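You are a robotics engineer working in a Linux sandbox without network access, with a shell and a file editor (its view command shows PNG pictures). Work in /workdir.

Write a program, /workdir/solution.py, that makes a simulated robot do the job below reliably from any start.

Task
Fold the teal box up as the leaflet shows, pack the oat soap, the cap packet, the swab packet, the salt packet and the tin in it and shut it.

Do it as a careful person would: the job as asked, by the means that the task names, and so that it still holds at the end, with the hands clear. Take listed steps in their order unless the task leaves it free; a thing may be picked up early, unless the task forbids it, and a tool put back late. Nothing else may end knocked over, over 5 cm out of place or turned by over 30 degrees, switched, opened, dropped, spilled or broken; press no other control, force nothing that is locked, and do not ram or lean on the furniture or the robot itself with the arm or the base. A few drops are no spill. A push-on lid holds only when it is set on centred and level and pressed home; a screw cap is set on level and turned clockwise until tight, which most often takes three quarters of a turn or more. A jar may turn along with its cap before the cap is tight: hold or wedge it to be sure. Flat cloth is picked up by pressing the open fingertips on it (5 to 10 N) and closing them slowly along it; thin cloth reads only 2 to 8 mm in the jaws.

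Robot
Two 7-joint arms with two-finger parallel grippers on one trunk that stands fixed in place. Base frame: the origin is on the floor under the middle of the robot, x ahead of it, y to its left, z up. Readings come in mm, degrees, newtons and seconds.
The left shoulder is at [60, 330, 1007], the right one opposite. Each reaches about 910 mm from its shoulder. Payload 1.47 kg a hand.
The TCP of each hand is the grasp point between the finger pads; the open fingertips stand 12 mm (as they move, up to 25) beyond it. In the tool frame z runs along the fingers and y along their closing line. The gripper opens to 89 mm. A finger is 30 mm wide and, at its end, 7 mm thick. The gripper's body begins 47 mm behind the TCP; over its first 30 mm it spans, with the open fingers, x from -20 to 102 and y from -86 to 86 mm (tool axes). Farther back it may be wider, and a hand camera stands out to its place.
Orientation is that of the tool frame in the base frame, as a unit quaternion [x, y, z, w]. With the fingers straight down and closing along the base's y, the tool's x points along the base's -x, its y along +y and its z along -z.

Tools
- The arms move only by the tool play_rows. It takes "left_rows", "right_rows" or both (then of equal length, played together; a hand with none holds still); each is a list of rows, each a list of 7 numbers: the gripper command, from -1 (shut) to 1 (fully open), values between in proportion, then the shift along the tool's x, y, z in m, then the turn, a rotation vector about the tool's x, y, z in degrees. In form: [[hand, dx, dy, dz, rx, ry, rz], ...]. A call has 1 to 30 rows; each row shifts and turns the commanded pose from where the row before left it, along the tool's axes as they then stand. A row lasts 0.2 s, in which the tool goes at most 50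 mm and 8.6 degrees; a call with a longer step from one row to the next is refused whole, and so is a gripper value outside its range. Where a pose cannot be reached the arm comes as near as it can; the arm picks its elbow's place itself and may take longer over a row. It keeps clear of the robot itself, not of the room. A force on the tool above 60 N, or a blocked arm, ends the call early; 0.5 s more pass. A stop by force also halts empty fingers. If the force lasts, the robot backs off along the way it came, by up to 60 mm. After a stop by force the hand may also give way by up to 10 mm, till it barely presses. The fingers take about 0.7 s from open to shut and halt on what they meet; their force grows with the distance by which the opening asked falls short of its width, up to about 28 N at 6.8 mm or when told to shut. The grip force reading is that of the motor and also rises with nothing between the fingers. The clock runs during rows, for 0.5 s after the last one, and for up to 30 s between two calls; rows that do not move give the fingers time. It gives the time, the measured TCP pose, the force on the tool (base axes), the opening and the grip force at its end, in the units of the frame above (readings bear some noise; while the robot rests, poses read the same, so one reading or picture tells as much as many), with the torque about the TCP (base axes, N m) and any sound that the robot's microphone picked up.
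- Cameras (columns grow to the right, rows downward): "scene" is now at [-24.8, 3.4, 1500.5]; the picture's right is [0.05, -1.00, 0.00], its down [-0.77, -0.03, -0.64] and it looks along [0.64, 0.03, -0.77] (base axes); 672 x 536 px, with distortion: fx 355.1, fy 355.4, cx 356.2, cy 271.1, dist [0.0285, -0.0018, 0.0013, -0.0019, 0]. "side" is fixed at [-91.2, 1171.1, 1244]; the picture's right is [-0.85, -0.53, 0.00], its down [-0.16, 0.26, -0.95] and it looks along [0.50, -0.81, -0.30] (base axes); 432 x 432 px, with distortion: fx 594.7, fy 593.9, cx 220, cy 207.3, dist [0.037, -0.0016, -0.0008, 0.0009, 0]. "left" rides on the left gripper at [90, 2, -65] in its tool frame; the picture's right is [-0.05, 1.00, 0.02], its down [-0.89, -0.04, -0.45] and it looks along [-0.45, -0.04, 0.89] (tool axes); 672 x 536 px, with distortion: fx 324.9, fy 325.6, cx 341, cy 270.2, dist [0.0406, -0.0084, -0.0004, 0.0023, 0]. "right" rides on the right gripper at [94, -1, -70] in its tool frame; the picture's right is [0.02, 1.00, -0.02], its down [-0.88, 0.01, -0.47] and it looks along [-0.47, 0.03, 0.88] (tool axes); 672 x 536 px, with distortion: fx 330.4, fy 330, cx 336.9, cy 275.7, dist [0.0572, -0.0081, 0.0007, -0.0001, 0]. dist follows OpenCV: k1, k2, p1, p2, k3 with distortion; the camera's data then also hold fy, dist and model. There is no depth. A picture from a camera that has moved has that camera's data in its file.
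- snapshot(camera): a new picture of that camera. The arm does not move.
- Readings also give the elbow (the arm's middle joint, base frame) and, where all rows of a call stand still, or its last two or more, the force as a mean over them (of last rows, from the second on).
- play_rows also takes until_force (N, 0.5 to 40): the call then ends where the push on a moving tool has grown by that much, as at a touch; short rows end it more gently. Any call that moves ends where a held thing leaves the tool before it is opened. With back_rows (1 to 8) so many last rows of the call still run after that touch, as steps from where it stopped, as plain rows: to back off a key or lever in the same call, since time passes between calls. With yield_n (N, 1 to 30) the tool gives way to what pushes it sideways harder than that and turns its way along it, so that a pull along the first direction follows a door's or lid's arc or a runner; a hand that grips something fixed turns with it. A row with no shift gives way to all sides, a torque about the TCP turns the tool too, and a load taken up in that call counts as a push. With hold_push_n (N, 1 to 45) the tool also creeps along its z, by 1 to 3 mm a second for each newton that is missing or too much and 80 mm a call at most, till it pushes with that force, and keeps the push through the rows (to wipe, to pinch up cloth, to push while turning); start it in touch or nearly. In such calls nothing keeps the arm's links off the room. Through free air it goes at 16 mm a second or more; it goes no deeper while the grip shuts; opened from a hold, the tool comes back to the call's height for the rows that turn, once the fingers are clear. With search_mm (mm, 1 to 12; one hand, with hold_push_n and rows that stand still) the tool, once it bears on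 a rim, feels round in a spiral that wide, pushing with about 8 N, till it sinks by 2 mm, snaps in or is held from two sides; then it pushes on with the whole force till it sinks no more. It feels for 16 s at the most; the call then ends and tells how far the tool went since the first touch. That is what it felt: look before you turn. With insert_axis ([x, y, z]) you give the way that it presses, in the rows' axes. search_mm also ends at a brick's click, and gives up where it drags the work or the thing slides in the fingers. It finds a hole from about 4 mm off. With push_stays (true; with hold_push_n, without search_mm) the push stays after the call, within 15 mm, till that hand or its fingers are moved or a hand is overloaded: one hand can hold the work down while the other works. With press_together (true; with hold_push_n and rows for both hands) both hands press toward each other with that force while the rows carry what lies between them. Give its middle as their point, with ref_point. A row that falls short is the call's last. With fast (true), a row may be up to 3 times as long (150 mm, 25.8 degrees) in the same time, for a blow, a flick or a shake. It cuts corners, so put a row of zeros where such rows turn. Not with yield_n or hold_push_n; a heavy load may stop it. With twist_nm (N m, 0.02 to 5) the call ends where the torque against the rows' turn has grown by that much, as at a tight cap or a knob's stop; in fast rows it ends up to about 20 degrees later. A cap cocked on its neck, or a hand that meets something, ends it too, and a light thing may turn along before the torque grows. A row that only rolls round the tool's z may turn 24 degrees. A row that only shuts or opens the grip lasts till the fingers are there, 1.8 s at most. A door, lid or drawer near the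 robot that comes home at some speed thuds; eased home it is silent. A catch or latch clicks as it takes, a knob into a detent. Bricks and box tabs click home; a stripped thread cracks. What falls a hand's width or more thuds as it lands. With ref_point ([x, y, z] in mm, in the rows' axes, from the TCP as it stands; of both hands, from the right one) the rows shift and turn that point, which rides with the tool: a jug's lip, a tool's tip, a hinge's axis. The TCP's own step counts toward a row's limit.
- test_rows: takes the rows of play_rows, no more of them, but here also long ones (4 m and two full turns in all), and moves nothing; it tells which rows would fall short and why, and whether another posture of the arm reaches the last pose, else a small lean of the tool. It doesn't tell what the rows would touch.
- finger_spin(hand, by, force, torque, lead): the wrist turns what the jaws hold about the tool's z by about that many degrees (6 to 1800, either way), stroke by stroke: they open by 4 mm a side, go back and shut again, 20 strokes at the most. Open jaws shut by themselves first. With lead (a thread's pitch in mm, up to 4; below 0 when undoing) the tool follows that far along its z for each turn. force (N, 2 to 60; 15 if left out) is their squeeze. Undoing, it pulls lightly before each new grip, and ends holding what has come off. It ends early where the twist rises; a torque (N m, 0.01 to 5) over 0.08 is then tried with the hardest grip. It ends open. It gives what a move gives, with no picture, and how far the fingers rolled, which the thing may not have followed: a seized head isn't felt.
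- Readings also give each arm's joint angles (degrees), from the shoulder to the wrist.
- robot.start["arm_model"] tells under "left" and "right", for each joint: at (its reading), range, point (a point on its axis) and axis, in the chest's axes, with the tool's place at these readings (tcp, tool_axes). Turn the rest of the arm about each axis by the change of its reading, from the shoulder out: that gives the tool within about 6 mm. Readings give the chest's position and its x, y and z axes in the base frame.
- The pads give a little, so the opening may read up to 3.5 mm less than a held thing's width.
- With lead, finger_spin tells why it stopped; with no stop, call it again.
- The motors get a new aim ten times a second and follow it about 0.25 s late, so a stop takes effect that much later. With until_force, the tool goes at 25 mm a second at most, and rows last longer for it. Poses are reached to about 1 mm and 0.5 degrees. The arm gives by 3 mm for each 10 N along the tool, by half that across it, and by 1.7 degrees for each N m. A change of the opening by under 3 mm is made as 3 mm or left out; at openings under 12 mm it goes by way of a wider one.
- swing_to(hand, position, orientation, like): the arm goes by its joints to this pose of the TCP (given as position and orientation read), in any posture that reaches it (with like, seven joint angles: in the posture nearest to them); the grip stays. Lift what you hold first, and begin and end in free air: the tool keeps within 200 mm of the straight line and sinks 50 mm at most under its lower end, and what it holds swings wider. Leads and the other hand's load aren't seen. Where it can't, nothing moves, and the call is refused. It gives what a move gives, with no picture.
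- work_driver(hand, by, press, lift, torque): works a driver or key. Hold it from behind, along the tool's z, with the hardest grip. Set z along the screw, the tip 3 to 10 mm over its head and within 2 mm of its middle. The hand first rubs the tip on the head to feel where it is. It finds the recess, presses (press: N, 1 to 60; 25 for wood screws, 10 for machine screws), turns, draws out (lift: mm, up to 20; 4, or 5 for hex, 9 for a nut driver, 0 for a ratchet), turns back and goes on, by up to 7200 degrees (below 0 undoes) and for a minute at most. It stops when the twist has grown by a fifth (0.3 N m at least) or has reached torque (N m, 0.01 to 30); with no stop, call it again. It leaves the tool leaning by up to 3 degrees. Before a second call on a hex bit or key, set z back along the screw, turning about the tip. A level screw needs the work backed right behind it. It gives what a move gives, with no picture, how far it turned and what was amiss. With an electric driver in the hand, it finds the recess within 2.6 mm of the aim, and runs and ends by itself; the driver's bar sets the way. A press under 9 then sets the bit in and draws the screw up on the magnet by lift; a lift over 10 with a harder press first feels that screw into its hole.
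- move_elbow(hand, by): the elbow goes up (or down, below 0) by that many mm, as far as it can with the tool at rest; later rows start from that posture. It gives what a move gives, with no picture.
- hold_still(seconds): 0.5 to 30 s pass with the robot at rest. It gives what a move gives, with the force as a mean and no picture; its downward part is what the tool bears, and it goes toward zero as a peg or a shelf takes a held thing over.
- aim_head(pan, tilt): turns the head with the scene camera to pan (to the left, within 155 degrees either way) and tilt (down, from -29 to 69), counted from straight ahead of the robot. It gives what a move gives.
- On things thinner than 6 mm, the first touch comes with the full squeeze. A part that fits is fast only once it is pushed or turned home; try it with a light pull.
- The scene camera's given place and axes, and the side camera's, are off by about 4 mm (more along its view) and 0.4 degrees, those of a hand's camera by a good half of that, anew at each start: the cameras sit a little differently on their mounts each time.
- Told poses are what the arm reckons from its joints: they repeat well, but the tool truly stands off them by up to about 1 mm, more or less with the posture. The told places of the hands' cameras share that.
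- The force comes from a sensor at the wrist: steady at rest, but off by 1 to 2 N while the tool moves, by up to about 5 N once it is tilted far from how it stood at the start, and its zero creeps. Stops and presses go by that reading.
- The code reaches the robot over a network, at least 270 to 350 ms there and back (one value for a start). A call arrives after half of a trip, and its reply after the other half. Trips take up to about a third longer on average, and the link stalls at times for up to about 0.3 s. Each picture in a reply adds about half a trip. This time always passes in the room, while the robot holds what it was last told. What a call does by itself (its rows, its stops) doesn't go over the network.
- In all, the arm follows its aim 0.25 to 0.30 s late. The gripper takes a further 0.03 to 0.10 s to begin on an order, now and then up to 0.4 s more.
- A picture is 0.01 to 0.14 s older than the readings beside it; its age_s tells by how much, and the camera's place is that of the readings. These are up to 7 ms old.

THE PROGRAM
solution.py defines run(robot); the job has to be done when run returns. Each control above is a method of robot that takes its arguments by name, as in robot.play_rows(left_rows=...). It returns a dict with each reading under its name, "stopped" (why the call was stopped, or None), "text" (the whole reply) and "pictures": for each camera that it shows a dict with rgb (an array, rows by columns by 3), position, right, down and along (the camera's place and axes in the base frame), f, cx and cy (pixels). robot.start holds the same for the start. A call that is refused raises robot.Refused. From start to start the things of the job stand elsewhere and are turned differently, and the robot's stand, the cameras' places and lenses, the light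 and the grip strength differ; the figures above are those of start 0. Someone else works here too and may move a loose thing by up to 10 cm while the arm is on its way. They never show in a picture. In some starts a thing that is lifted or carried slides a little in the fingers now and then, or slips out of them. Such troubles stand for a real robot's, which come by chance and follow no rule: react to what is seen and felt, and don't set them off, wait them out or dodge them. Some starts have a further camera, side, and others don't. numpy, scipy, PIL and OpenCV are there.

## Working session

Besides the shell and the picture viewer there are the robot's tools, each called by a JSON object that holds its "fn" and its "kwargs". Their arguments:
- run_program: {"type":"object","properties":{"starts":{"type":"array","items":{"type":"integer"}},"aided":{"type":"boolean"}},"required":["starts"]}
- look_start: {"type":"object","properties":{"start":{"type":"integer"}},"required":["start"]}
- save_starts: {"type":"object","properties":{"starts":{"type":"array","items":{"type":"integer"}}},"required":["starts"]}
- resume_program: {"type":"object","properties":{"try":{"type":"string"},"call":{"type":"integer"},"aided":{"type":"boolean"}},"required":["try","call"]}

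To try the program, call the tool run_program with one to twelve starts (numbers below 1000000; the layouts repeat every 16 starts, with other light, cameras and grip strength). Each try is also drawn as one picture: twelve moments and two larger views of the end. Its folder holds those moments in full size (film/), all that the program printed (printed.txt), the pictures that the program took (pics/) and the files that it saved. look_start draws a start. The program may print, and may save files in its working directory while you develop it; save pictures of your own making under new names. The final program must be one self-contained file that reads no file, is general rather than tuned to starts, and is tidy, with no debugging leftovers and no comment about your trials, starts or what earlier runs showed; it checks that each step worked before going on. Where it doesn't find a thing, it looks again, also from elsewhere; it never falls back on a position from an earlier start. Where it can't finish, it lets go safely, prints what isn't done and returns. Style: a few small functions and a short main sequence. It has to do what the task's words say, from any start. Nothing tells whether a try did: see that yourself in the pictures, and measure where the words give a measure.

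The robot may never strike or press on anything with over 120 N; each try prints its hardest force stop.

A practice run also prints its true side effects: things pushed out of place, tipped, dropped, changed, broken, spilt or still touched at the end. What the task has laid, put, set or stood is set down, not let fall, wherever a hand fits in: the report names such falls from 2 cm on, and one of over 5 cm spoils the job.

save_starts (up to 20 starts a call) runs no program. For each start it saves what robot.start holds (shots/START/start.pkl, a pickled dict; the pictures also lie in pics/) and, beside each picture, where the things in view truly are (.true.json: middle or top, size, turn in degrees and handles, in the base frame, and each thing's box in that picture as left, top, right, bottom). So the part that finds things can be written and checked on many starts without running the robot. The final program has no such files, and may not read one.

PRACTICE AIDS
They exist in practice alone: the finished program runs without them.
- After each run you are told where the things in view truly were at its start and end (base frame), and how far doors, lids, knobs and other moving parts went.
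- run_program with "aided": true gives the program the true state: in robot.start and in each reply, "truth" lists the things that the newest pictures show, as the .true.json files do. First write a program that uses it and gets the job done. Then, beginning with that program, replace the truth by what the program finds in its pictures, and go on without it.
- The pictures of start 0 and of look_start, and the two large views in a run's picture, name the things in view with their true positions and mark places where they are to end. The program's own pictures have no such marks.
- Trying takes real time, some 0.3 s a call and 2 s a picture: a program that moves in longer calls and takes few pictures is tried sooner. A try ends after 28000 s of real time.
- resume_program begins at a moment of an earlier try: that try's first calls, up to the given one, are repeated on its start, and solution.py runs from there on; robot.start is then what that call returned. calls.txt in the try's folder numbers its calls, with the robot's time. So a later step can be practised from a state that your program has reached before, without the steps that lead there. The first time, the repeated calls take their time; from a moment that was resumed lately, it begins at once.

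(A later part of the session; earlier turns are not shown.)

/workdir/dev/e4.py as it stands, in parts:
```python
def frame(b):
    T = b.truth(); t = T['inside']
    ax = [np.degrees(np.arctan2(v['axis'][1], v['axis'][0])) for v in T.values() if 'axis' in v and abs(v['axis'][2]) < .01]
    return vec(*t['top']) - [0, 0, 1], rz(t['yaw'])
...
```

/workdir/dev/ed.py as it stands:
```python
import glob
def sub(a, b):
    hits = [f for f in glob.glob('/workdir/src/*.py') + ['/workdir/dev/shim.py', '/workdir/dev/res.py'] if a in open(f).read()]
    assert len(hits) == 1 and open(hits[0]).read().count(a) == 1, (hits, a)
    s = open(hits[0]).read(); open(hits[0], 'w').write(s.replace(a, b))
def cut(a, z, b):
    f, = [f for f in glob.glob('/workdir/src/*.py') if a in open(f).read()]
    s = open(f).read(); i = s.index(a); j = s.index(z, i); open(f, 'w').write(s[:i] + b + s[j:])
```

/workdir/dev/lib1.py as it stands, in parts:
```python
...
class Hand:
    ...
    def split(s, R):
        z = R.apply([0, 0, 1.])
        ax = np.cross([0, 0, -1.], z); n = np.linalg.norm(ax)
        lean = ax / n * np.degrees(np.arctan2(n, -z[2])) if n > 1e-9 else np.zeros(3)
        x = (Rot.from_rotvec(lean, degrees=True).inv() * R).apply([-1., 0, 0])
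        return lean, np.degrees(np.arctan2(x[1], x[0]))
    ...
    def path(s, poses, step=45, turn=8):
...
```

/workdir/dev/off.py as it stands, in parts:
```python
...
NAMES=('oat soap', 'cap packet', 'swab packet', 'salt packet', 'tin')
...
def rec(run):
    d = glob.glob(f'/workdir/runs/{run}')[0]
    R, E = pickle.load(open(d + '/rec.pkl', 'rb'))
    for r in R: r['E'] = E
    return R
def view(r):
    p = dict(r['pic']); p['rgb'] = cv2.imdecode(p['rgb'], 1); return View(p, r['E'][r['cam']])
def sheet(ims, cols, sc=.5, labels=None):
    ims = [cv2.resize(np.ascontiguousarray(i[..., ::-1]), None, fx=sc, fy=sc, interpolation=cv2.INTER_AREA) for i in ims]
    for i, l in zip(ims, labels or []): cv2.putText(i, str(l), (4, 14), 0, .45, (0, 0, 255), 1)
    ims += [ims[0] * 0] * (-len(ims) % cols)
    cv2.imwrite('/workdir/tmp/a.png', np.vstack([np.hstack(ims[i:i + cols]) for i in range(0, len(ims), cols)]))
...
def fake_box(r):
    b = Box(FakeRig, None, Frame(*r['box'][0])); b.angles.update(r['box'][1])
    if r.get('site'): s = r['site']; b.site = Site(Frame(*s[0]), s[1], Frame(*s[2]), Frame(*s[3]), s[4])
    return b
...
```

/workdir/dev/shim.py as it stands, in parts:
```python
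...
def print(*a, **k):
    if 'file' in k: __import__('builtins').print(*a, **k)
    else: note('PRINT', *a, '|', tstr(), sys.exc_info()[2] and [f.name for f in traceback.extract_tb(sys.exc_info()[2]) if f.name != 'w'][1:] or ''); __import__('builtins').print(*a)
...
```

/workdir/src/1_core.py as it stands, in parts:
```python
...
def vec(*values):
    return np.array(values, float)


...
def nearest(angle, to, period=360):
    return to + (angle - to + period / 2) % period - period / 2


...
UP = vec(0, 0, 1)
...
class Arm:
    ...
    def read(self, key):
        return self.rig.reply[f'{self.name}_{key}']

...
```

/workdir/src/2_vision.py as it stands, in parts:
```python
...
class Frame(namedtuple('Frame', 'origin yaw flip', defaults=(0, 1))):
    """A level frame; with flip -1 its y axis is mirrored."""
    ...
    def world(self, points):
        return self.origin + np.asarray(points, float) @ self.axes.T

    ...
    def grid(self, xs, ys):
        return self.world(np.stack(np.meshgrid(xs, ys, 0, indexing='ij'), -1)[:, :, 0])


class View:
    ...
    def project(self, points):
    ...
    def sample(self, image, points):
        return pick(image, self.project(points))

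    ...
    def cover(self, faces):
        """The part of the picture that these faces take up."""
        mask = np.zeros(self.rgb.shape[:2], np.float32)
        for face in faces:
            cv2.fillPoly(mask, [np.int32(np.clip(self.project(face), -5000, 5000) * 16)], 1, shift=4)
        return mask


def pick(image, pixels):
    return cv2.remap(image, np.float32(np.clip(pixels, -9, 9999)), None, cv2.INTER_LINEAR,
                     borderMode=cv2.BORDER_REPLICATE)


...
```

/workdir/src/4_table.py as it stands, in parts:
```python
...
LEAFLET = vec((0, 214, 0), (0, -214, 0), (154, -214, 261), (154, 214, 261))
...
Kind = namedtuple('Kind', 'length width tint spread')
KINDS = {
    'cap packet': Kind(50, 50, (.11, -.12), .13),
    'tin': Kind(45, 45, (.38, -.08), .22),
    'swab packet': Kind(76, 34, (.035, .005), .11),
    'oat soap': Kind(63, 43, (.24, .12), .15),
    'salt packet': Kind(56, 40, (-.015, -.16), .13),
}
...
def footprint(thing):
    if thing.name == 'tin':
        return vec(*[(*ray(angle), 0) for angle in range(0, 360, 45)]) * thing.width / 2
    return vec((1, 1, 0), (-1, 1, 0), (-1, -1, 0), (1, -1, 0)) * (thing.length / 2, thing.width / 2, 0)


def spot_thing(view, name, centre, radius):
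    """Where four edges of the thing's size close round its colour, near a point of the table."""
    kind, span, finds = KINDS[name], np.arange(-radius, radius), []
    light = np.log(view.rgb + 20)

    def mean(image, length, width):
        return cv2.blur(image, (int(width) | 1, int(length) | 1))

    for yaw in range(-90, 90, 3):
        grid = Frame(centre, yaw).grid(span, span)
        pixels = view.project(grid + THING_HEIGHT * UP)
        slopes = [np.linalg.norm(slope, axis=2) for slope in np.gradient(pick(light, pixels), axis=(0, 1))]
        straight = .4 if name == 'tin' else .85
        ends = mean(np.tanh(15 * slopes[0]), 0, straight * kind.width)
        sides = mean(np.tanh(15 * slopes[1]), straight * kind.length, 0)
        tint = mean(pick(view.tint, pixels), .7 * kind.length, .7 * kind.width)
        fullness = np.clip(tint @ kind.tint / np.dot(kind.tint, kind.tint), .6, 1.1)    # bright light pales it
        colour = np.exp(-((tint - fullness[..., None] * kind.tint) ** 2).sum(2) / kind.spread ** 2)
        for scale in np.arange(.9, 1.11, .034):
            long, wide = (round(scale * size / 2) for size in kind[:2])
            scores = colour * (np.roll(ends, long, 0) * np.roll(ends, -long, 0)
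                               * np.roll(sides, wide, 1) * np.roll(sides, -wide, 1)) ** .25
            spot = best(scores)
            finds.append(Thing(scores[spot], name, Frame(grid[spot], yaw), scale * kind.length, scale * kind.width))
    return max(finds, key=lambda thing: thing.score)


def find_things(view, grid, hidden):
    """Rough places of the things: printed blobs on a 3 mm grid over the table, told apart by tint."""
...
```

View /workdir/runs/076_start217/film.png

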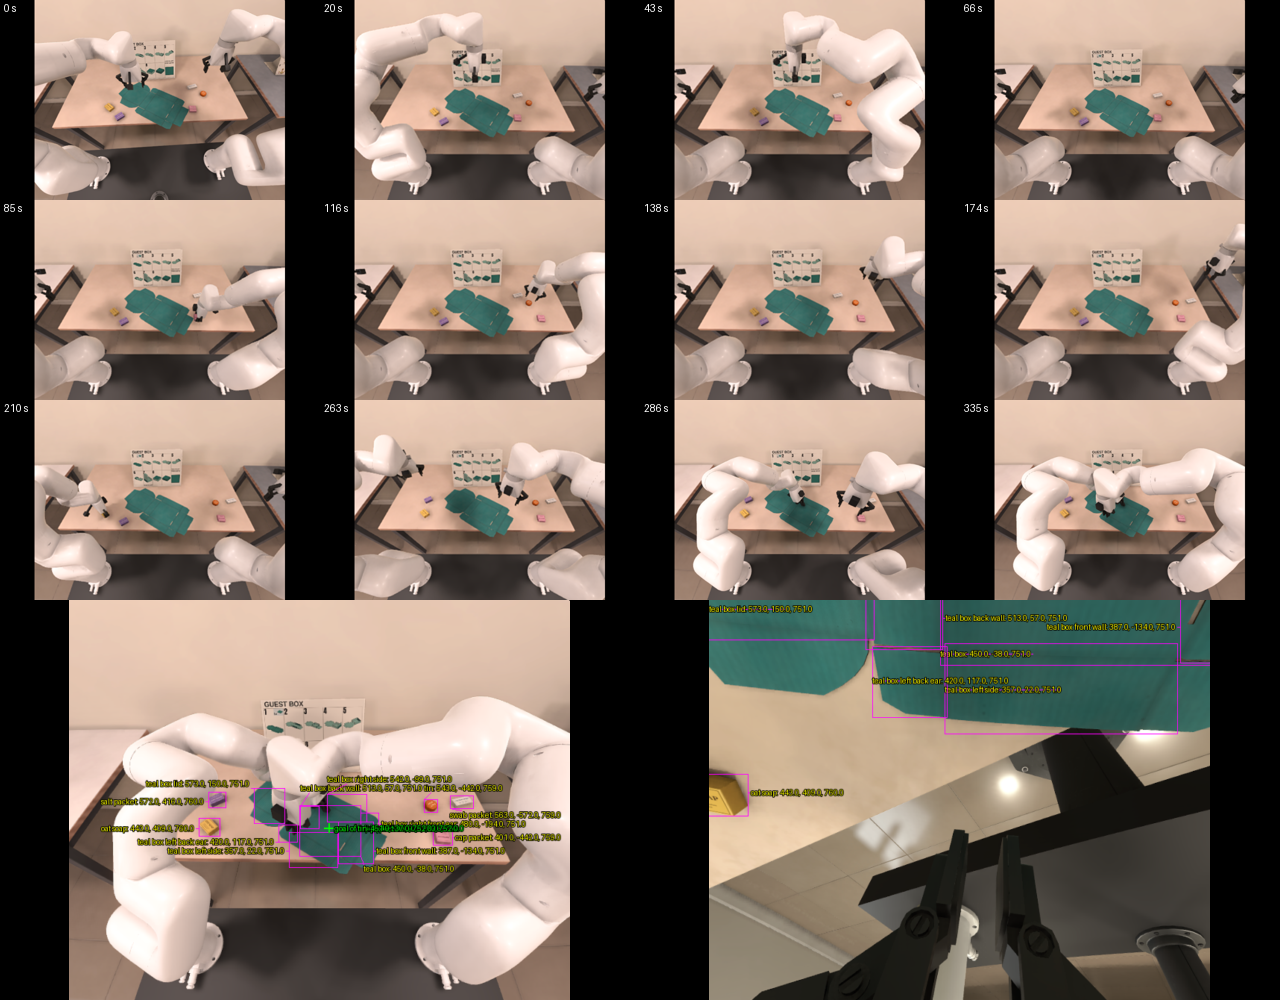

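```bash
cd /workdir && grep -h found runs/076_start*/log.txt runs/071_start*/log.txt | awk '{n=$4; s=($5=="packet"||$5=="soap")?$6:$5; print n, s}' | sort -k2 -n | head -14 | tr '\n' ';'; echo; grep found runs/076_start220/log.txt | cut -c1-60 | tr '\n' ';'; cat > tmp/x.py <<'EOF'
exec(open('/workdir/dev/off.py').read())
R=[r for r in rec('076_start220') if 676<r['n']<720 and r['cam']!='scene']
ims=[]
for r in R[:4]:
    v=view(r); c=vec(*r['truth']['salt packet']['centre'][:2], r['site'][0][0][2])
    t=spot_thing(v,'salt packet',c,120)
    g=Frame(c,r['truth']['salt packet']['yaw']).grid(np.arange(-18,19),np.arange(-13,14))+19*UP
    print(r['n'],r['who'],round(t.score,2),t.frame.origin-c, (v.sample(v.tint,g).mean((0,1))*100), v.sample(v.rgb,g).mean((0,1)))
    ims.append(v.picture['rgb'])
sheet([ims[0],ims[2]],2,1)
EOF
python3 tmp/x.py
```

```text
salt 0.64;salt 0.7;oat 0.71;salt 0.71;oat 0.72;swab 0.72;swab 0.73;oat 0.74;swab 0.74;swab 0.74;oat 0.75;swab 0.75;swab 0.75;oat 0.76;
[29 t68] found cap packet 0.86 [-0.8 -0.2 -8.8] [121.3 389.4;[43 t97] found cap packet 0.83 [ 1.7  1.9 -8.8] [122.6 498.4;[47 t103] found tin 0.98 [-0.   1.6 -8.8] [ 48.7 376.1  -0.8;[61 t132] found tin 0.98 [-0.3  0.5 -8.8] [  1.3 449.3  -0.8;[67 t145] found swab packet 0.74 [-1.4  1.3 -8.8] [  86.9 -3;[81 t175] found swab packet 0.75 [ 0.2  1.3 -8.8] [  91.1 -4;[85 t181] found oat soap 0.8 [ 2.5  2.9 -9.8] [ 225.  -273.6;[100 t215] found oat soap 0.75 [ 0.2  2.7 -9.8] [ -19.4 -460;[104 t222] found salt packet 0.7 [ 6.5  8.8 -8.8] [321.2 -37;[547 t1120] found cap packet 0.83 [ 1.7  1.9 -8.8] [132.5 60;[564 t1164] found cap packet 0.88 [ -0.9   0.7 -10.8] [-37.1;[573 t1179] found tin 0.97 [ 0.4 -0.2 -8.8] [ 18.8 560.4  -0;[590 t1222] found tin 1.0 [ -1.2   1.  -10.8] [35.3 51.6 -0.;[597 t1231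] found swab packet 0.75 [ 0.2  1.3 -8.8] [  75.6 ;[611 t1265] found swab packet 0.79 [  1.1   1.8 -10.8] [  0.;[618 t1274] found oat soap 0.74 [ 0.2  2.7 -9.8] [ -36.  -34;[658 t1339] found oat soap 0.77 [ 0.3  3.  -9.8] [  52.8 -36;[673 t1374] found oat soap 0.96 [ -1.8   0.2 -11.8] [-45.3 -;[680 t1383] found salt packet 0.71 [ 7.   9.6 -8.8] [319.5  ;[694 t1420] found salt packet 0.64 [ 0.8  0.5 -8.8] [ 139.1 ;680 ['look_down_at', 'look'] 0.71 [7.1 9.7 0. ] [ -8.2 -16.5] [131.9 115.  165.4]
682 ['pick_up', 'look'] 0.78 [-3.2 -2.6  0. ] [ -7.2 -15. ] [118.2 104.1 144.2]
694 ['look_down_at', 'look'] 0.64 [1.4 0.2 0. ] [ -8.4 -15.8] [167.4 148.1 211.7]
696 ['pick_up', 'look'] 0.77 [-0.4  2.8  0. ] [ -7.5 -11.8] [160.6 150.  198. ]
```

View /workdir/tmp/a.png

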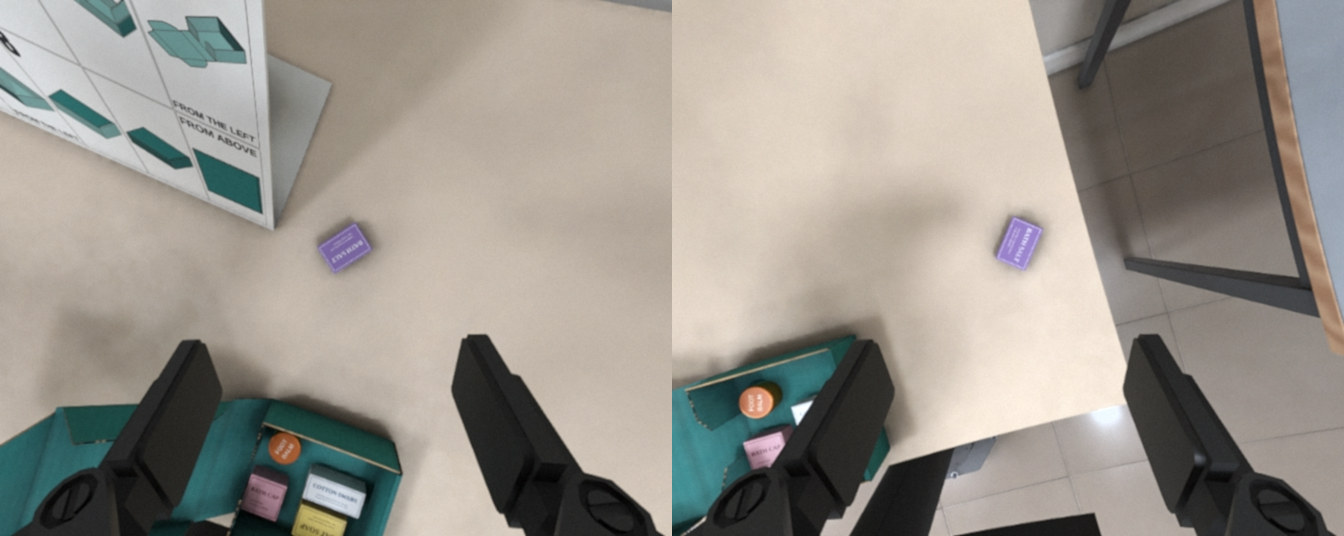

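```bash
cd /workdir && nproc && cat > tmp/x.py <<'EOF'
exec(open('/workdir/dev/off.py').read())
import os
D=[]
for d in sorted(glob.glob('/workdir/runs/07[016]_start*')):
    run=os.path.basename(d)
    for r in rec(run):
        if r['who'][0]!='look_down_at' or not r.get('site'): continue
        v=None; cam=vec(*r['pic']['position'])
        for name in NAMES:
            t=r['truth'].get(name)
            if not t or t['n']!=r['n']: continue
            c=vec(*t['centre'][:2], r['site'][0][0][2])
            foot=cam+vec(*r['pic']['along'])*(c[2]-cam[2])/r['pic']['along'][2]
            if np.linalg.norm(foot-c)>50: continue
            v=v or view(r); k=KINDS[name]
            g=Frame(c,t['yaw']).grid(np.arange(-.35*k.length,.35*k.length),np.arange(-.35*k.width,.35*k.width))+19*UP
            inbox=np.linalg.norm(c[:2]-r['truth']['teal box']['centre'][:2])<85
            D.append((run,r['n'],r['cam'],name,inbox,v.sample(v.tint,g).mean((0,1)),v.sample(v.rgb,g).mean(),np.median(v.tint[:330],(0,1)),t,c,foot))
pickle.dump(D,open('/workdir/tmp/tints.pkl','wb'))
im=np.full((800,1000,3),255,np.uint8)
col=dict(zip(NAMES,[(0,180,180),(180,0,255),(90,90,90),(255,0,60),(0,100,255)]))
P=lambda t:(int(250+t[0]*1200),int(330-t[1]*1200))
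for d in D: cv2.circle(im,P(d[5]),3,col[d[3]],-1 if d[4] else 1)
for n,k in KINDS.items(): cv2.drawMarker(im,P(k.tint),col[n],0,30,2)
cv2.drawMarker(im,P((0,0)),(0,0,0),0,2000,1)
cv2.imwrite('/workdir/tmp/a.png',im); print(len(D), D[0][8])
EOF
python3 tmp/x.py
```

```text
2
493 {'name': 'cap packet', 'centre': [617.0, -381.0, 752.0], 'size': [50.0, 50.0, 18.0], 'yaw': -132.0, 'tilt': 0, 'foot_top_z': [743.0, 761.0], 'n': 28}
```

View /workdir/tmp/a.png

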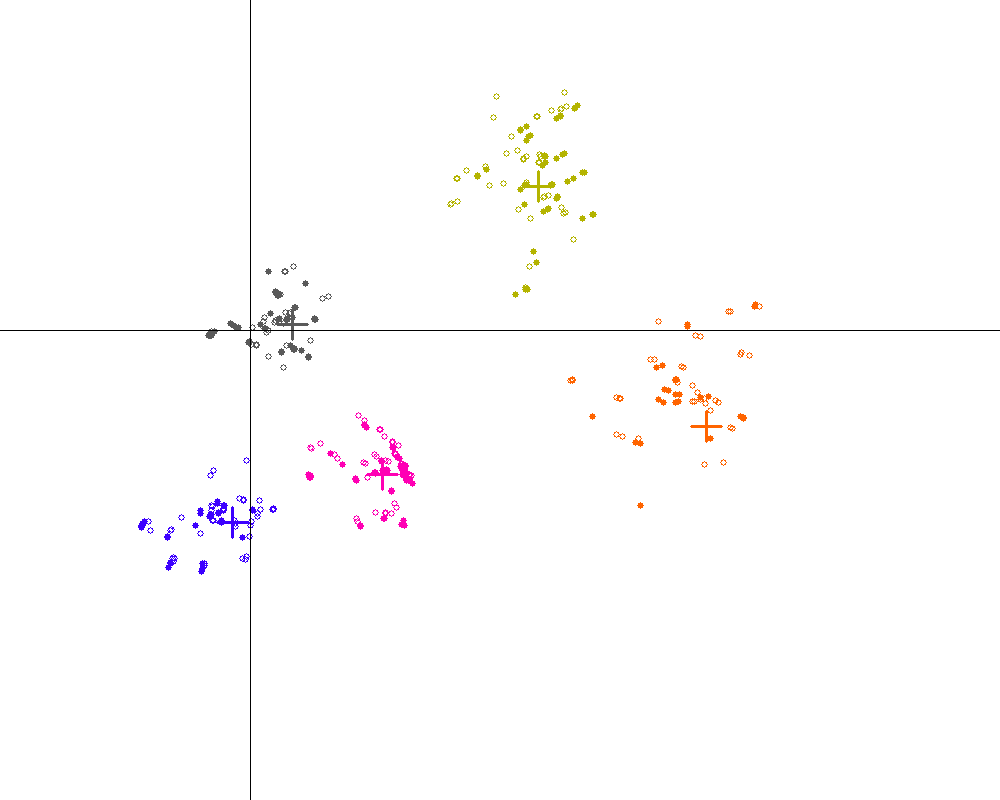

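```bash
cd /workdir && cp -r src tmp/src_076 && cat > dev/spots.py <<'EOF'
exec(open('/workdir/dev/off.py').read())
from multiprocessing import Pool
cv2.setNumThreads(1)
D=pickle.load(open('/workdir/tmp/tints.pkl','rb'))
def job(run):
    R={r['n']:r for r in rec(run)}; out=[]; seen=set()
    for d in D:
        key=(d[3],tuple(np.round(d[9][:2]/8)))
        if d[0]!=run or key in seen or d[8]['tilt']>10: continue
        seen.add(key); v=view(R[d[1]]); t=spot_thing(v,d[3],d[10],90)
        wrong=max([(s.score,n) for n in NAMES if n!=d[3] for s in [spot_thing(v,n,d[10],70)] if n in R[d[1]]['truth'] and np.linalg.norm(s.frame.origin[:2]-R[d[1]]['truth'][n]['centre'][:2])>35],default=(0,''))
        out.append((run,d[1],d[3],bool(d[4]),round(float(t.score),2),round(float(np.linalg.norm(t.frame.origin-d[9])),1),round(float(nearest(t.frame.yaw-d[8]['yaw'],0,90))*(d[3]!='tin')),round(float(t.length-max(d[8]['size'][:2]))),round(float(wrong[0]),2),wrong[1]))
    return out
O=sum(Pool(2).map(job,sorted({d[0] for d in D})),[])
print(len(O),'score pct',np.percentile([o[4] for o in O],(0,1,5,50)).round(2).tolist(),'err',np.percentile([o[5] for o in O],(50,95,99,100)))
for k,s in ((4,1),(5,-1),(8,-1)):
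    for o in sorted(O,key=lambda o:s*o[k])[:6]: print(o)
    print()
EOF
time python3 dev/spots.py; python3 - <<'EOF'
exec(open('/workdir/dev/ed.py').read())
sub("""Kind(50, 50, (.11, -.12), .13),
    'tin': Kind(45, 45, (.38, -.08), .22),
    'swab packet': Kind(76, 34, (.035, .005), .11),
    'oat soap': Kind(63, 43, (.24, .12), .15),
    'salt packet': Kind(56, 40, (-.015, -.16), .13),""","""Kind(50, 50, (.105, -.12), .11),
    'tin': Kind(45, 45, (.37, -.06), .17),
    'swab packet': Kind(76, 34, (.02, .01), .11),
    'oat soap': Kind(63, 43, (.235, .12), .14),
    'salt packet': Kind(56, 40, (-.035, -.16), .115),""")
sub("colour = np.exp(-((tint - fullness[..., None] * kind.tint) ** 2).sum(2) / kind.spread ** 2)","colour = np.exp(-(np.linalg.norm(tint - fullness[..., None] * kind.tint, axis=2) / kind.spread) ** 4)")
EOF
time python3 dev/spots.py
```

```text
240 score pct [0.64, 0.72, 0.79, 0.94] err [  1.1   3.   16.1 132.5]
('076_start220', 694, 'salt packet', False, 0.64, 1.5, 0, -4, 0.25, 'cap packet')
('076_start220', 680, 'salt packet', False, 0.7, 11.3, 0, -4, 0.34, 'swab packet')
('076_start217', 99, 'oat soap', False, 0.71, 3.3, 1, -1, 0.53, 'tin')
('070_start10', 83, 'oat soap', False, 0.73, 1.6, 0, 0, 0.64, 'swab packet')
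('076_start212', 66, 'swab packet', False, 0.73, 1.0, 0, 0, 0.39, 'salt packet')
('076_start212', 52, 'swab packet', False, 0.74, 1.1, -1, 0, 0.39, 'salt packet')

('076_start220', 708, 'salt packet', True, 0.84, 132.5, -1, 4, 0.8, 'swab packet')
('071_start207', 767, 'swab packet', True, 0.85, 102.8, 1, 1, 0.0, '')
('076_start216', 679, 'oat soap', True, 0.87, 18.2, -3, 5, 0.77, 'tin')
('076_start216', 605, 'oat soap', True, 0.91, 12.9, 1, 0, 0.92, 'swab packet')
('076_start220', 680, 'salt packet', False, 0.7, 11.3, 0, -4, 0.34, 'swab packet')
('076_start210', 63, 'tin', False, 0.95, 4.1, 0, 0, 0.24, 'cap packet')

('076_start216', 605, 'oat soap', True, 0.91, 12.9, 1, 0, 0.92, 'swab packet')
('071_start207', 767, 'oat soap', True, 0.9, 2.4, 1, 3, 0.91, 'swab packet')
('076_start208', 696, 'oat soap', True, 0.99, 0.3, 1, 2, 0.9, 'swab packet')
('070_start0', 553, 'oat soap', True, 0.92, 2.1, 0, 2, 0.89, 'swab packet')
('076_start210', 686, 'oat soap', True, 0.99, 1.0, -2, 1, 0.87, 'salt packet')
('071_start205', 622, 'oat soap', True, 0.91, 2.0, 2, 3, 0.86, 'swab packet')

240 score pct [0.78, 0.8, 0.86, 0.98] err [ 1.1  2.7  3.8 12.9]
('076_start220', 100, 'oat soap', False, 0.78, 2.4, 0, 3, 0.47, 'salt packet')
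('076_start217', 99, 'oat soap', False, 0.79, 3.3, 1, -1, 0.6, 'tin')
('076_start217', 117, 'salt packet', False, 0.8, 3.4, -1, -5, 0.76, 'tin')
('076_start220', 658, 'oat soap', False, 0.81, 2.7, -1, 3, 0.28, 'tin')
('071_start207', 57, 'oat soap', False, 0.82, 2.7, -1, -1, 0.6, 'tin')
('076_start220', 694, 'salt packet', False, 0.82, 1.5, 0, -4, 0.28, 'cap packet')

('076_start216', 605, 'oat soap', True, 0.94, 12.9, 1, 0, 0.96, 'swab packet')
('076_start210', 63, 'tin', False, 0.95, 4.1, 0, 0, 0.27, 'cap packet')
('076_start216', 44, 'cap packet', False, 0.89, 4.0, 0, 0, 0.48, 'tin')
('070_start7', 41, 'cap packet', False, 0.91, 3.6, 0, -3, 0.38, 'tin')
('076_start216', 30, 'cap packet', False, 0.9, 3.5, 0, 0, 0.6, 'tin')
('076_start217', 117, 'salt packet', False, 0.8, 3.4, -1, -5, 0.76, 'tin')

('076_start216', 605, 'oat soap', True, 0.94, 12.9, 1, 0, 0.96, 'swab packet')
('076_start208', 696, 'oat soap', True, 1.0, 1.3, 1, 2, 0.9, 'swab packet')
('076_start210', 644, 'oat soap', True, 1.0, 1.2, -1, 4, 0.9, 'salt packet')
('070_start0', 553, 'oat soap', True, 0.99, 1.2, 0, 2, 0.89, 'swab packet')
('071_start205', 622, 'oat soap', True, 0.99, 2.0, 2, 3, 0.89, 'swab packet')
('076_start216', 700, 'swab packet', True, 0.99, 1.4, 1, 1, 0.89, 'tin')

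real	3m4.534s
user	5m26.359s
sys	0m3.862s

real	2m57.943s
user	5m16.561s
sys	0m3.532s
```

```bash
cd /workdir && cat > dev/falsepos.py <<'EOF'
exec(open('/workdir/dev/off.py').read())
from multiprocessing import Pool
cv2.setNumThreads(1)
D=pickle.load(open('/workdir/tmp/tints.pkl','rb'))
def job(run):
    R={r['n']:r for r in rec(run)}; out=[]; seen=set()
    for d in D:
        key=(d[3],d[4])
        if d[0]!=run or key in seen or d[8]['tilt']>10 or (d[1]%2 and (run,d[1]) not in (('076_start217',117),('076_start216',605))): continue
        seen.add(key); v=view(R[d[1]]); T=R[d[1]]['truth']
        for n in NAMES:
            s=spot_thing(v,n,d[10],170)
            if n in T and np.linalg.norm(s.frame.origin[:2]-T[n]['centre'][:2])>8:
                im=v.picture['rgb'].copy(); p=v.project(s.frame.world(footprint(s)+19*UP)); cv2.polylines(im,[np.int32(p)],True,(255,0,0),1)
                im=cv2.getRectSubPix(im,(160,160),tuple(map(float,p.mean(0))))
                out.append((round(float(s.score),2),n[:4],run[-3:],d[1],im))
    return out
O=sorted(sum(Pool(2).map(job,sorted({d[0] for d in D})),[]),key=lambda o:-o[0])
print(len(O),[sum(o[0]>x for o in O) for x in (.5,.6,.7,.8)])
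sheet([o[4] for o in O[:18]],6,1.25,[' '.join(map(str,o[:4])) for o in O[:18]])
EOF
time python3 dev/falsepos.py
```

```text
286 [186, 128, 81, 27]
real	8m17.450s
user	14m24.997s
sys	0m11.140s
```

View /workdir/tmp/a.png

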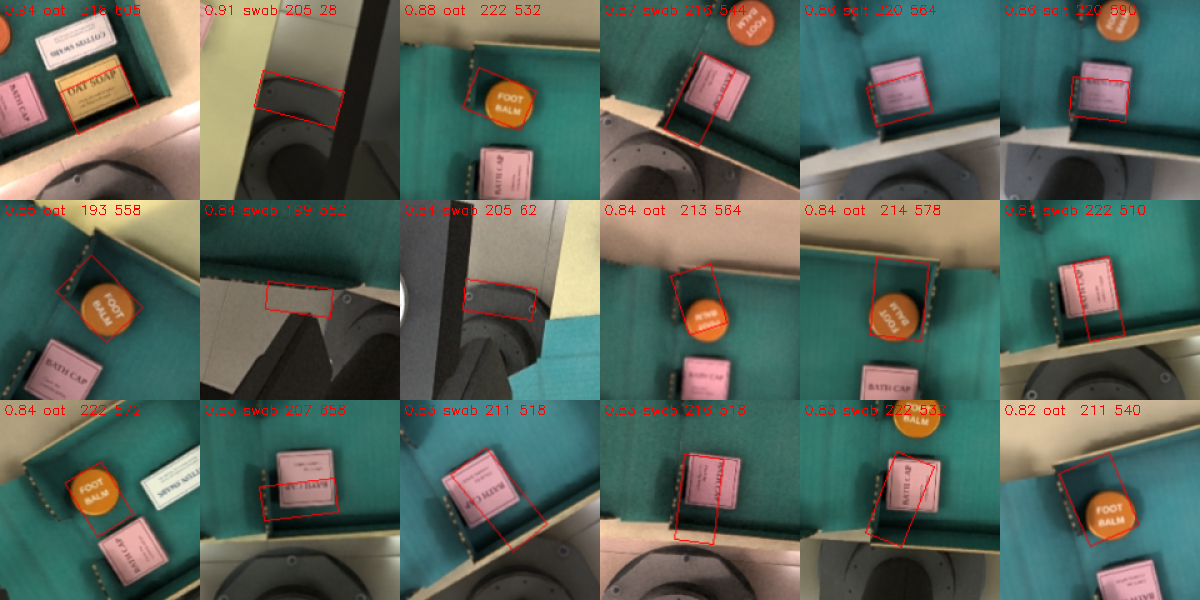

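```bash
cd /workdir && cat > tmp/x.py <<'EOF'
exec(open('/workdir/dev/off.py').read())
D=pickle.load(open('/workdir/tmp/tints.pkl','rb'))
for n in NAMES:
    for b in (0,1): print(n,b,np.percentile([d[6] for d in D if d[3]==n and d[4]==b],(0,5,50,100)))
print((np.percentile([d[7] for d in D if not d[4]],(0,5,50,95,100),0)*100).T)
EOF
python3 tmp/x.py
python3 - <<'EOF'
exec(open('/workdir/dev/ed.py').read())
sub("""    light = np.log(view.rgb + 20)

    def mean""","""    light, straight = np.log(view.rgb + 20), .4 if name == 'tin' else .85
    fullness = np.clip(view.tint @ kind.tint / np.dot(kind.tint, kind.tint), .6, 1.1)    # bright light pales it
    unlike = np.linalg.norm(view.tint - fullness[..., None] * kind.tint, axis=2) / kind.spread
    tinted = np.float32(np.exp(-unlike ** 4) * np.interp(view.rgb.max(2), (50, 110), (0, 1)))

    def mean""")
sub("""        straight = .4 if name == 'tin' else .85
""","")
cut("        tint = mean(pick(view.tint","        for scale in","""        colour = mean(pick(tinted, pixels), *vec(*kind[:2]) * max(straight, .7))
""")
EOF
sed -i 's/d\[1\]%2 and/d[1]%4 and/' dev/falsepos.py; time python3 dev/spots.py; python3 dev/falsepos.py
```

```text
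oat soap 0 [141.3 150.5 167.9 199.7]
oat soap 1 [109.7 120.4 143.6 178.4]
cap packet 0 [145.5 157.3 174.6 213.7]
cap packet 1 [125.3 135.8 153.7 208. ]
swab packet 0 [140.5 156.  206.6 241. ]
swab packet 1 [166.8 177.7 197.8 241.6]
salt packet 0 [ 96.1 113.7 151.7 210.8]
salt packet 1 [113.3 114.2 138.1 177.5]
tin 0 [ 94.7 102.  134.2 160.4]
tin 1 [104.9 106.7 125.9 148.6]
[[ 3.5  4.4 10.4 14.7 15.3]
 [-5.9 -3.3  0.9  9.  10.2]]
240 score pct [0.76, 0.78, 0.84, 0.97] err [1.1 2.6 3.6 4. ]
('076_start214', 93, 'salt packet', False, 0.76, 0.7, -1, -1, 0.35, 'cap packet')
('076_start217', 117, 'salt packet', False, 0.78, 3.4, -1, -5, 0.61, 'tin')
('076_start220', 100, 'oat soap', False, 0.78, 2.4, 0, 3, 0.47, 'salt packet')
('076_start222', 47, 'tin', False, 0.78, 2.6, 0, -2, 0.42, 'oat soap')
('076_start217', 99, 'oat soap', False, 0.79, 3.3, 1, -1, 0.56, 'tin')
('076_start220', 658, 'oat soap', False, 0.81, 2.7, -1, 3, 0.27, 'swab packet')

('076_start216', 44, 'cap packet', False, 0.88, 4.0, 0, 0, 0.47, 'tin')
('076_start220', 708, 'salt packet', True, 0.93, 3.7, -1, 0, 0.0, '')
('070_start7', 41, 'cap packet', False, 0.9, 3.6, 0, -3, 0.37, 'tin')
('076_start216', 30, 'cap packet', False, 0.89, 3.5, 0, 0, 0.5, 'tin')
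('076_start217', 117, 'salt packet', False, 0.78, 3.4, -1, -5, 0.61, 'tin')
('076_start217', 99, 'oat soap', False, 0.79, 3.3, 1, -1, 0.56, 'tin')

('076_start216', 700, 'swab packet', True, 0.99, 1.4, 1, 3, 0.89, 'tin')
('076_start216', 700, 'salt packet', True, 0.99, 0.7, 1, 0, 0.89, 'tin')
('076_start216', 679, 'oat soap', True, 0.92, 1.1, -3, 2, 0.86, 'tin')
('076_start216', 807, 'swab packet', True, 0.97, 1.8, -1, 3, 0.85, 'tin')
('076_start216', 605, 'oat soap', True, 0.92, 1.0, 1, 2, 0.84, 'tin')
('076_start216', 60, 'oat soap', False, 0.89, 1.5, -1, -2, 0.8, 'tin')

204 [68, 25, 12, 1]
real	2m57.801s
user	5m8.340s
sys	0m4.379s
```

View /workdir/tmp/a.png

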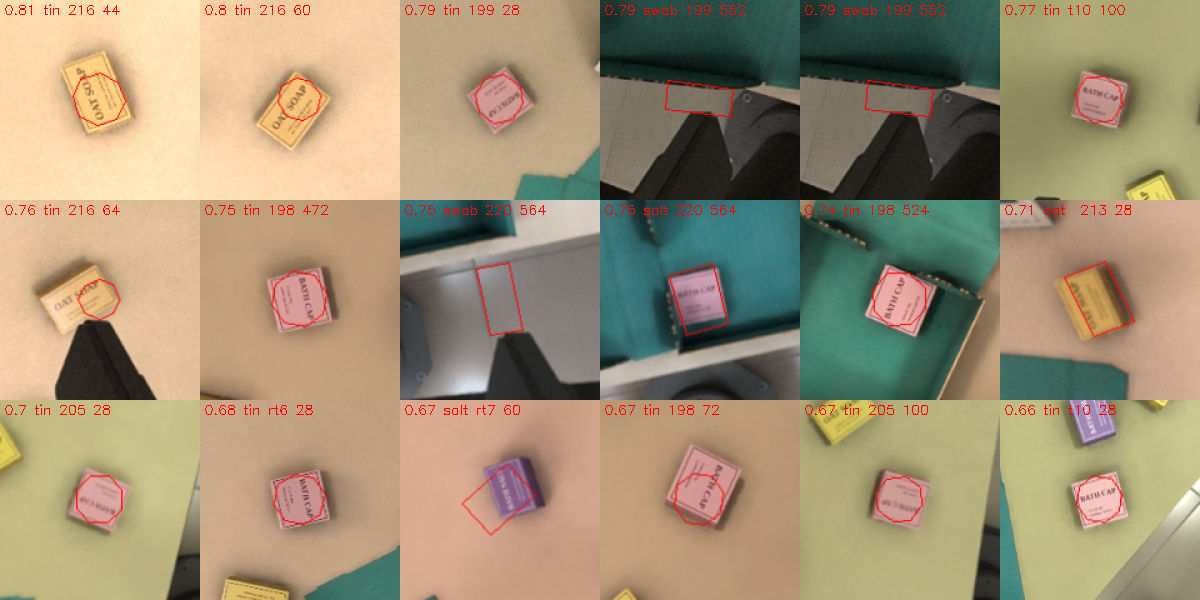

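```bash
cd /workdir && python3 - <<'EOF'
exec(open('/workdir/dev/ed.py').read())
sub("kind.tint), .6, 1.1)","kind.tint), .85, 1.1)")
sub("(.37, -.06), .17)","(.37, -.06), .165)")
EOF
python3 dev/spots.py; cat > tmp/x.py <<'EOF'
exec(open('/workdir/dev/off.py').read())
import os
for d in sorted(glob.glob('/workdir/runs/07[016]_start*')):
    run=os.path.basename(d); R=rec(run); s=[r for r in R if r.get('site')][0]; b=fake_box(s)
    r=[r for r in R if r['who'][0]=='search_table'][0]; scene=view(r); table,(right,left),leaflet,*_=b.site
    hidden = scene.cover([leaflet.world(LEAFLET), leaflet.world(LEAFLET * (1.25, 1, 0))])
    P=find_things(scene, table.grid(np.arange(6, 600, 3), np.arange(right + 20, left - 20, 3)), hidden)
    print(run[-3:],[int(np.linalg.norm(P[n][:2]-r['truth'][n]['centre'][:2])) for n in NAMES],end='; ')
EOF
python3 tmp/x.py
```

```text
240 score pct [0.72, 0.76, 0.83, 0.96] err [1.1 2.6 3.6 4. ]
('076_start222', 47, 'tin', False, 0.72, 2.6, 0, -2, 0.33, 'swab packet')
('076_start214', 93, 'salt packet', False, 0.75, 0.7, -1, -1, 0.33, 'cap packet')
('076_start222', 532, 'tin', True, 0.75, 2.6, 0, -2, 0.13, 'oat soap')
('076_start217', 117, 'salt packet', False, 0.77, 3.4, -1, -5, 0.44, 'tin')
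('076_start222', 633, 'tin', True, 0.77, 1.6, 0, -2, 0.0, '')
('076_start220', 100, 'oat soap', False, 0.78, 2.4, 0, 3, 0.12, 'salt packet')

('076_start216', 44, 'cap packet', False, 0.88, 4.0, 0, 0, 0.39, 'swab packet')
('076_start220', 708, 'salt packet', True, 0.93, 3.7, -1, 0, 0.0, '')
('070_start7', 41, 'cap packet', False, 0.9, 3.6, 0, -3, 0.15, 'salt packet')
('076_start216', 30, 'cap packet', False, 0.89, 3.5, 0, 0, 0.28, 'swab packet')
('076_start217', 117, 'salt packet', False, 0.77, 3.4, -1, -5, 0.44, 'tin')
('076_start217', 99, 'oat soap', False, 0.79, 3.3, 1, -1, 0.45, 'tin')

('076_start220', 590, 'tin', True, 0.86, 1.1, 0, -1, 0.72, 'salt packet')
('076_start220', 673, 'oat soap', True, 1.0, 0.3, 0, 1, 0.7, 'salt packet')
('076_start220', 564, 'cap packet', True, 0.97, 1.2, 0, 0, 0.69, 'salt packet')
('076_start216', 679, 'oat soap', True, 0.92, 1.1, -3, 2, 0.66, 'tin')
('076_start216', 700, 'swab packet', True, 0.99, 1.4, 1, 3, 0.66, 'tin')
('076_start216', 700, 'salt packet', True, 0.99, 0.7, 1, 0, 0.66, 'tin')

rt0 [9, 15, 8, 9, 4]; t10 [12, 7, 15, 12, 0]; t13 [2, 10, 4, 11, 2]; rt6 [7, 17, 2, 11, 2]; rt7 [11, 22, 17, 10, 5]; 193 [7, 12, 9, 19, 3]; 198 [9, 16, 5, 14, 1]; 199 [11, 17, 13, 8, 2]; 202 [7, 13, 15, 9, 2]; 205 [7, 10, 6, 11, 0]; 207 [15, 11, 14, 12, 2]; 208 [14, 6, 14, 9, 1]; 210 [13, 12, 10, 8, 5]; 211 [7, 12, 5, 13, 8]; 212 [15, 11, 5, 6, 3]; 213 [14, 12, 6, 11, 6]; 214 [8, 17, 5, 9, 2]; 216 [17, 14, 4, 12, 3]; 217 [8, 9, 0, 5, 1]; 219 [2, 13, 10, 10, 6]; 220 [5, 12, 5, 10, 5]; 222 [9, 9, 3, 15, 10]; 
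```

```bash
cd /workdir && cat > tmp/x.py <<'EOF'
import glob,re,numpy as np
for d in sorted(glob.glob('/workdir/runs/07[0146]_start*')):
    L=open(d+'/detail.txt').read().split('===== shut')
    if len(L)<2: continue
    S=[l for l in L[1].split('\n') if '/shut' in l]
    if len(S)<7: continue
    g=lambda l,k: (re.findall(r' '+k+r'=(-?\d+)',l) or ['nan'])[0]
    dy=lambda l: float(re.findall(r'array\(\[[^,]*,([^,]*),',l)[0])
    l=S[3]; bw,lid=float(g(l,'BW')),float(g(l,'LID')); a=np.radians(bw+lid)
    h=np.array([86+dy(l)+54*np.cos(np.radians(bw))+166.7*np.cos(a),54+166.7*np.sin(a)])
    print(d[-12:],'r',np.linalg.norm(h-(-81.7,114.8)).round(1),' | '.join(f"{g(l,'BW')} {g(l,'LID')} {g(l,'FL')} {dy(l):.0f}" for l in S[1:7]).replace('nan','-'), re.findall(r'locate (\S+ \d+)',L[1])[-1], re.findall(r'measure lid (\S+)',L[1]))
EOF
python3 tmp/x.py
```

```text
s/070_start0 r 37.2 - 58 50 1 | - 65 70 1 | 88 61 75 1 | 89 - 98 1 | - 79 95 1 | 87 79 93 1 0.0 958 ['93.0']
071_start193 r 35.6 - 59 50 3 | - 65 65 3 | 89 61 71 3 | 89 - 97 3 | - 81 93 3 | 87 81 93 3 0.0 999 ['91.5']
071_start199 r 34.0 - 59 51 2 | - 64 68 2 | 90 60 73 2 | 90 - 100 2 | - 80 93 3 | 87 81 93 3 0.0 919 ['90.0']
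071_start202 r 40.0 - 58 52 3 | - 63 71 3 | 90 58 76 3 | 90 - 98 3 | - 79 93 3 | - 80 93 3 0.01 987 ['91.5']
071_start205 r 35.5 - 59 49 1 | 85 66 66 1 | 87 63 70 1 | 87 - 96 1 | - 80 93 2 | 87 80 93 2 0.0 930 ['90.0']
071_start207 r 32.8 - 59 53 3 | - 64 68 3 | 89 62 70 3 | 90 - 97 3 | - 81 93 3 | 87 81 93 3 0.01 1019 ['93.0']
074_start202 r 37.3 - 59 51 3 | - 64 67 3 | 90 59 74 3 | 90 - 99 3 | - 80 93 3 | 87 80 93 3 0.0 1001 ['93.0']
076_start208 r 34.5 - 59 50 1 | - 66 66 1 | 88 62 71 1 | 88 - 96 1 | - 81 93 2 | 87 81 93 2 0.0 953 ['91.5']
076_start210 r 38.9 - 58 53 3 | - 60 72 3 | 90 58 76 1 | 90 - 100 2 | - 80 93 3 | 87 80 93 3 0.0 970 ['90.0']
076_start211 r 34.3 - 58 49 2 | - 65 68 2 | 89 61 73 2 | 89 - 98 2 | - 80 94 3 | 87 81 93 3 0.0 813 ['88.5']
076_start212 r 37.5 - 59 50 2 | - 62 59 11 | 90 59 74 3 | 90 - 98 3 | 90 42 102 -44 | 86 73 -13 -40 0.27 613 ['93.0']
076_start213 r 35.3 - 58 51 1 | 86 64 67 1 | 87 63 68 1 | 87 - 94 2 | - 81 93 2 | 87 81 93 2 0.0 961 ['91.5']
076_start214 r 32.6 - 58 49 1 | - 65 66 3 | 89 62 70 3 | 89 - 96 3 | - 81 93 3 | 87 81 93 3 0.0 882 ['90.0']
076_start216 r 38.2 - 58 51 3 | - 65 68 3 | 88 61 72 2 | 90 - 97 2 | - 80 93 3 | 87 80 93 3 0.0 968 ['91.5']
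076_start219 r 37.3 - 59 53 3 | - 63 70 3 | 90 59 74 3 | 90 - 97 3 | - 80 94 3 | 87 80 93 3 0.0 885 ['91.5']
076_start222 r 33.7 - 59 53 2 | - 63 70 2 | 90 60 75 2 | 90 - 99 2 | - 80 93 3 | 87 80 93 3 0.0 1009 ['91.5']
```

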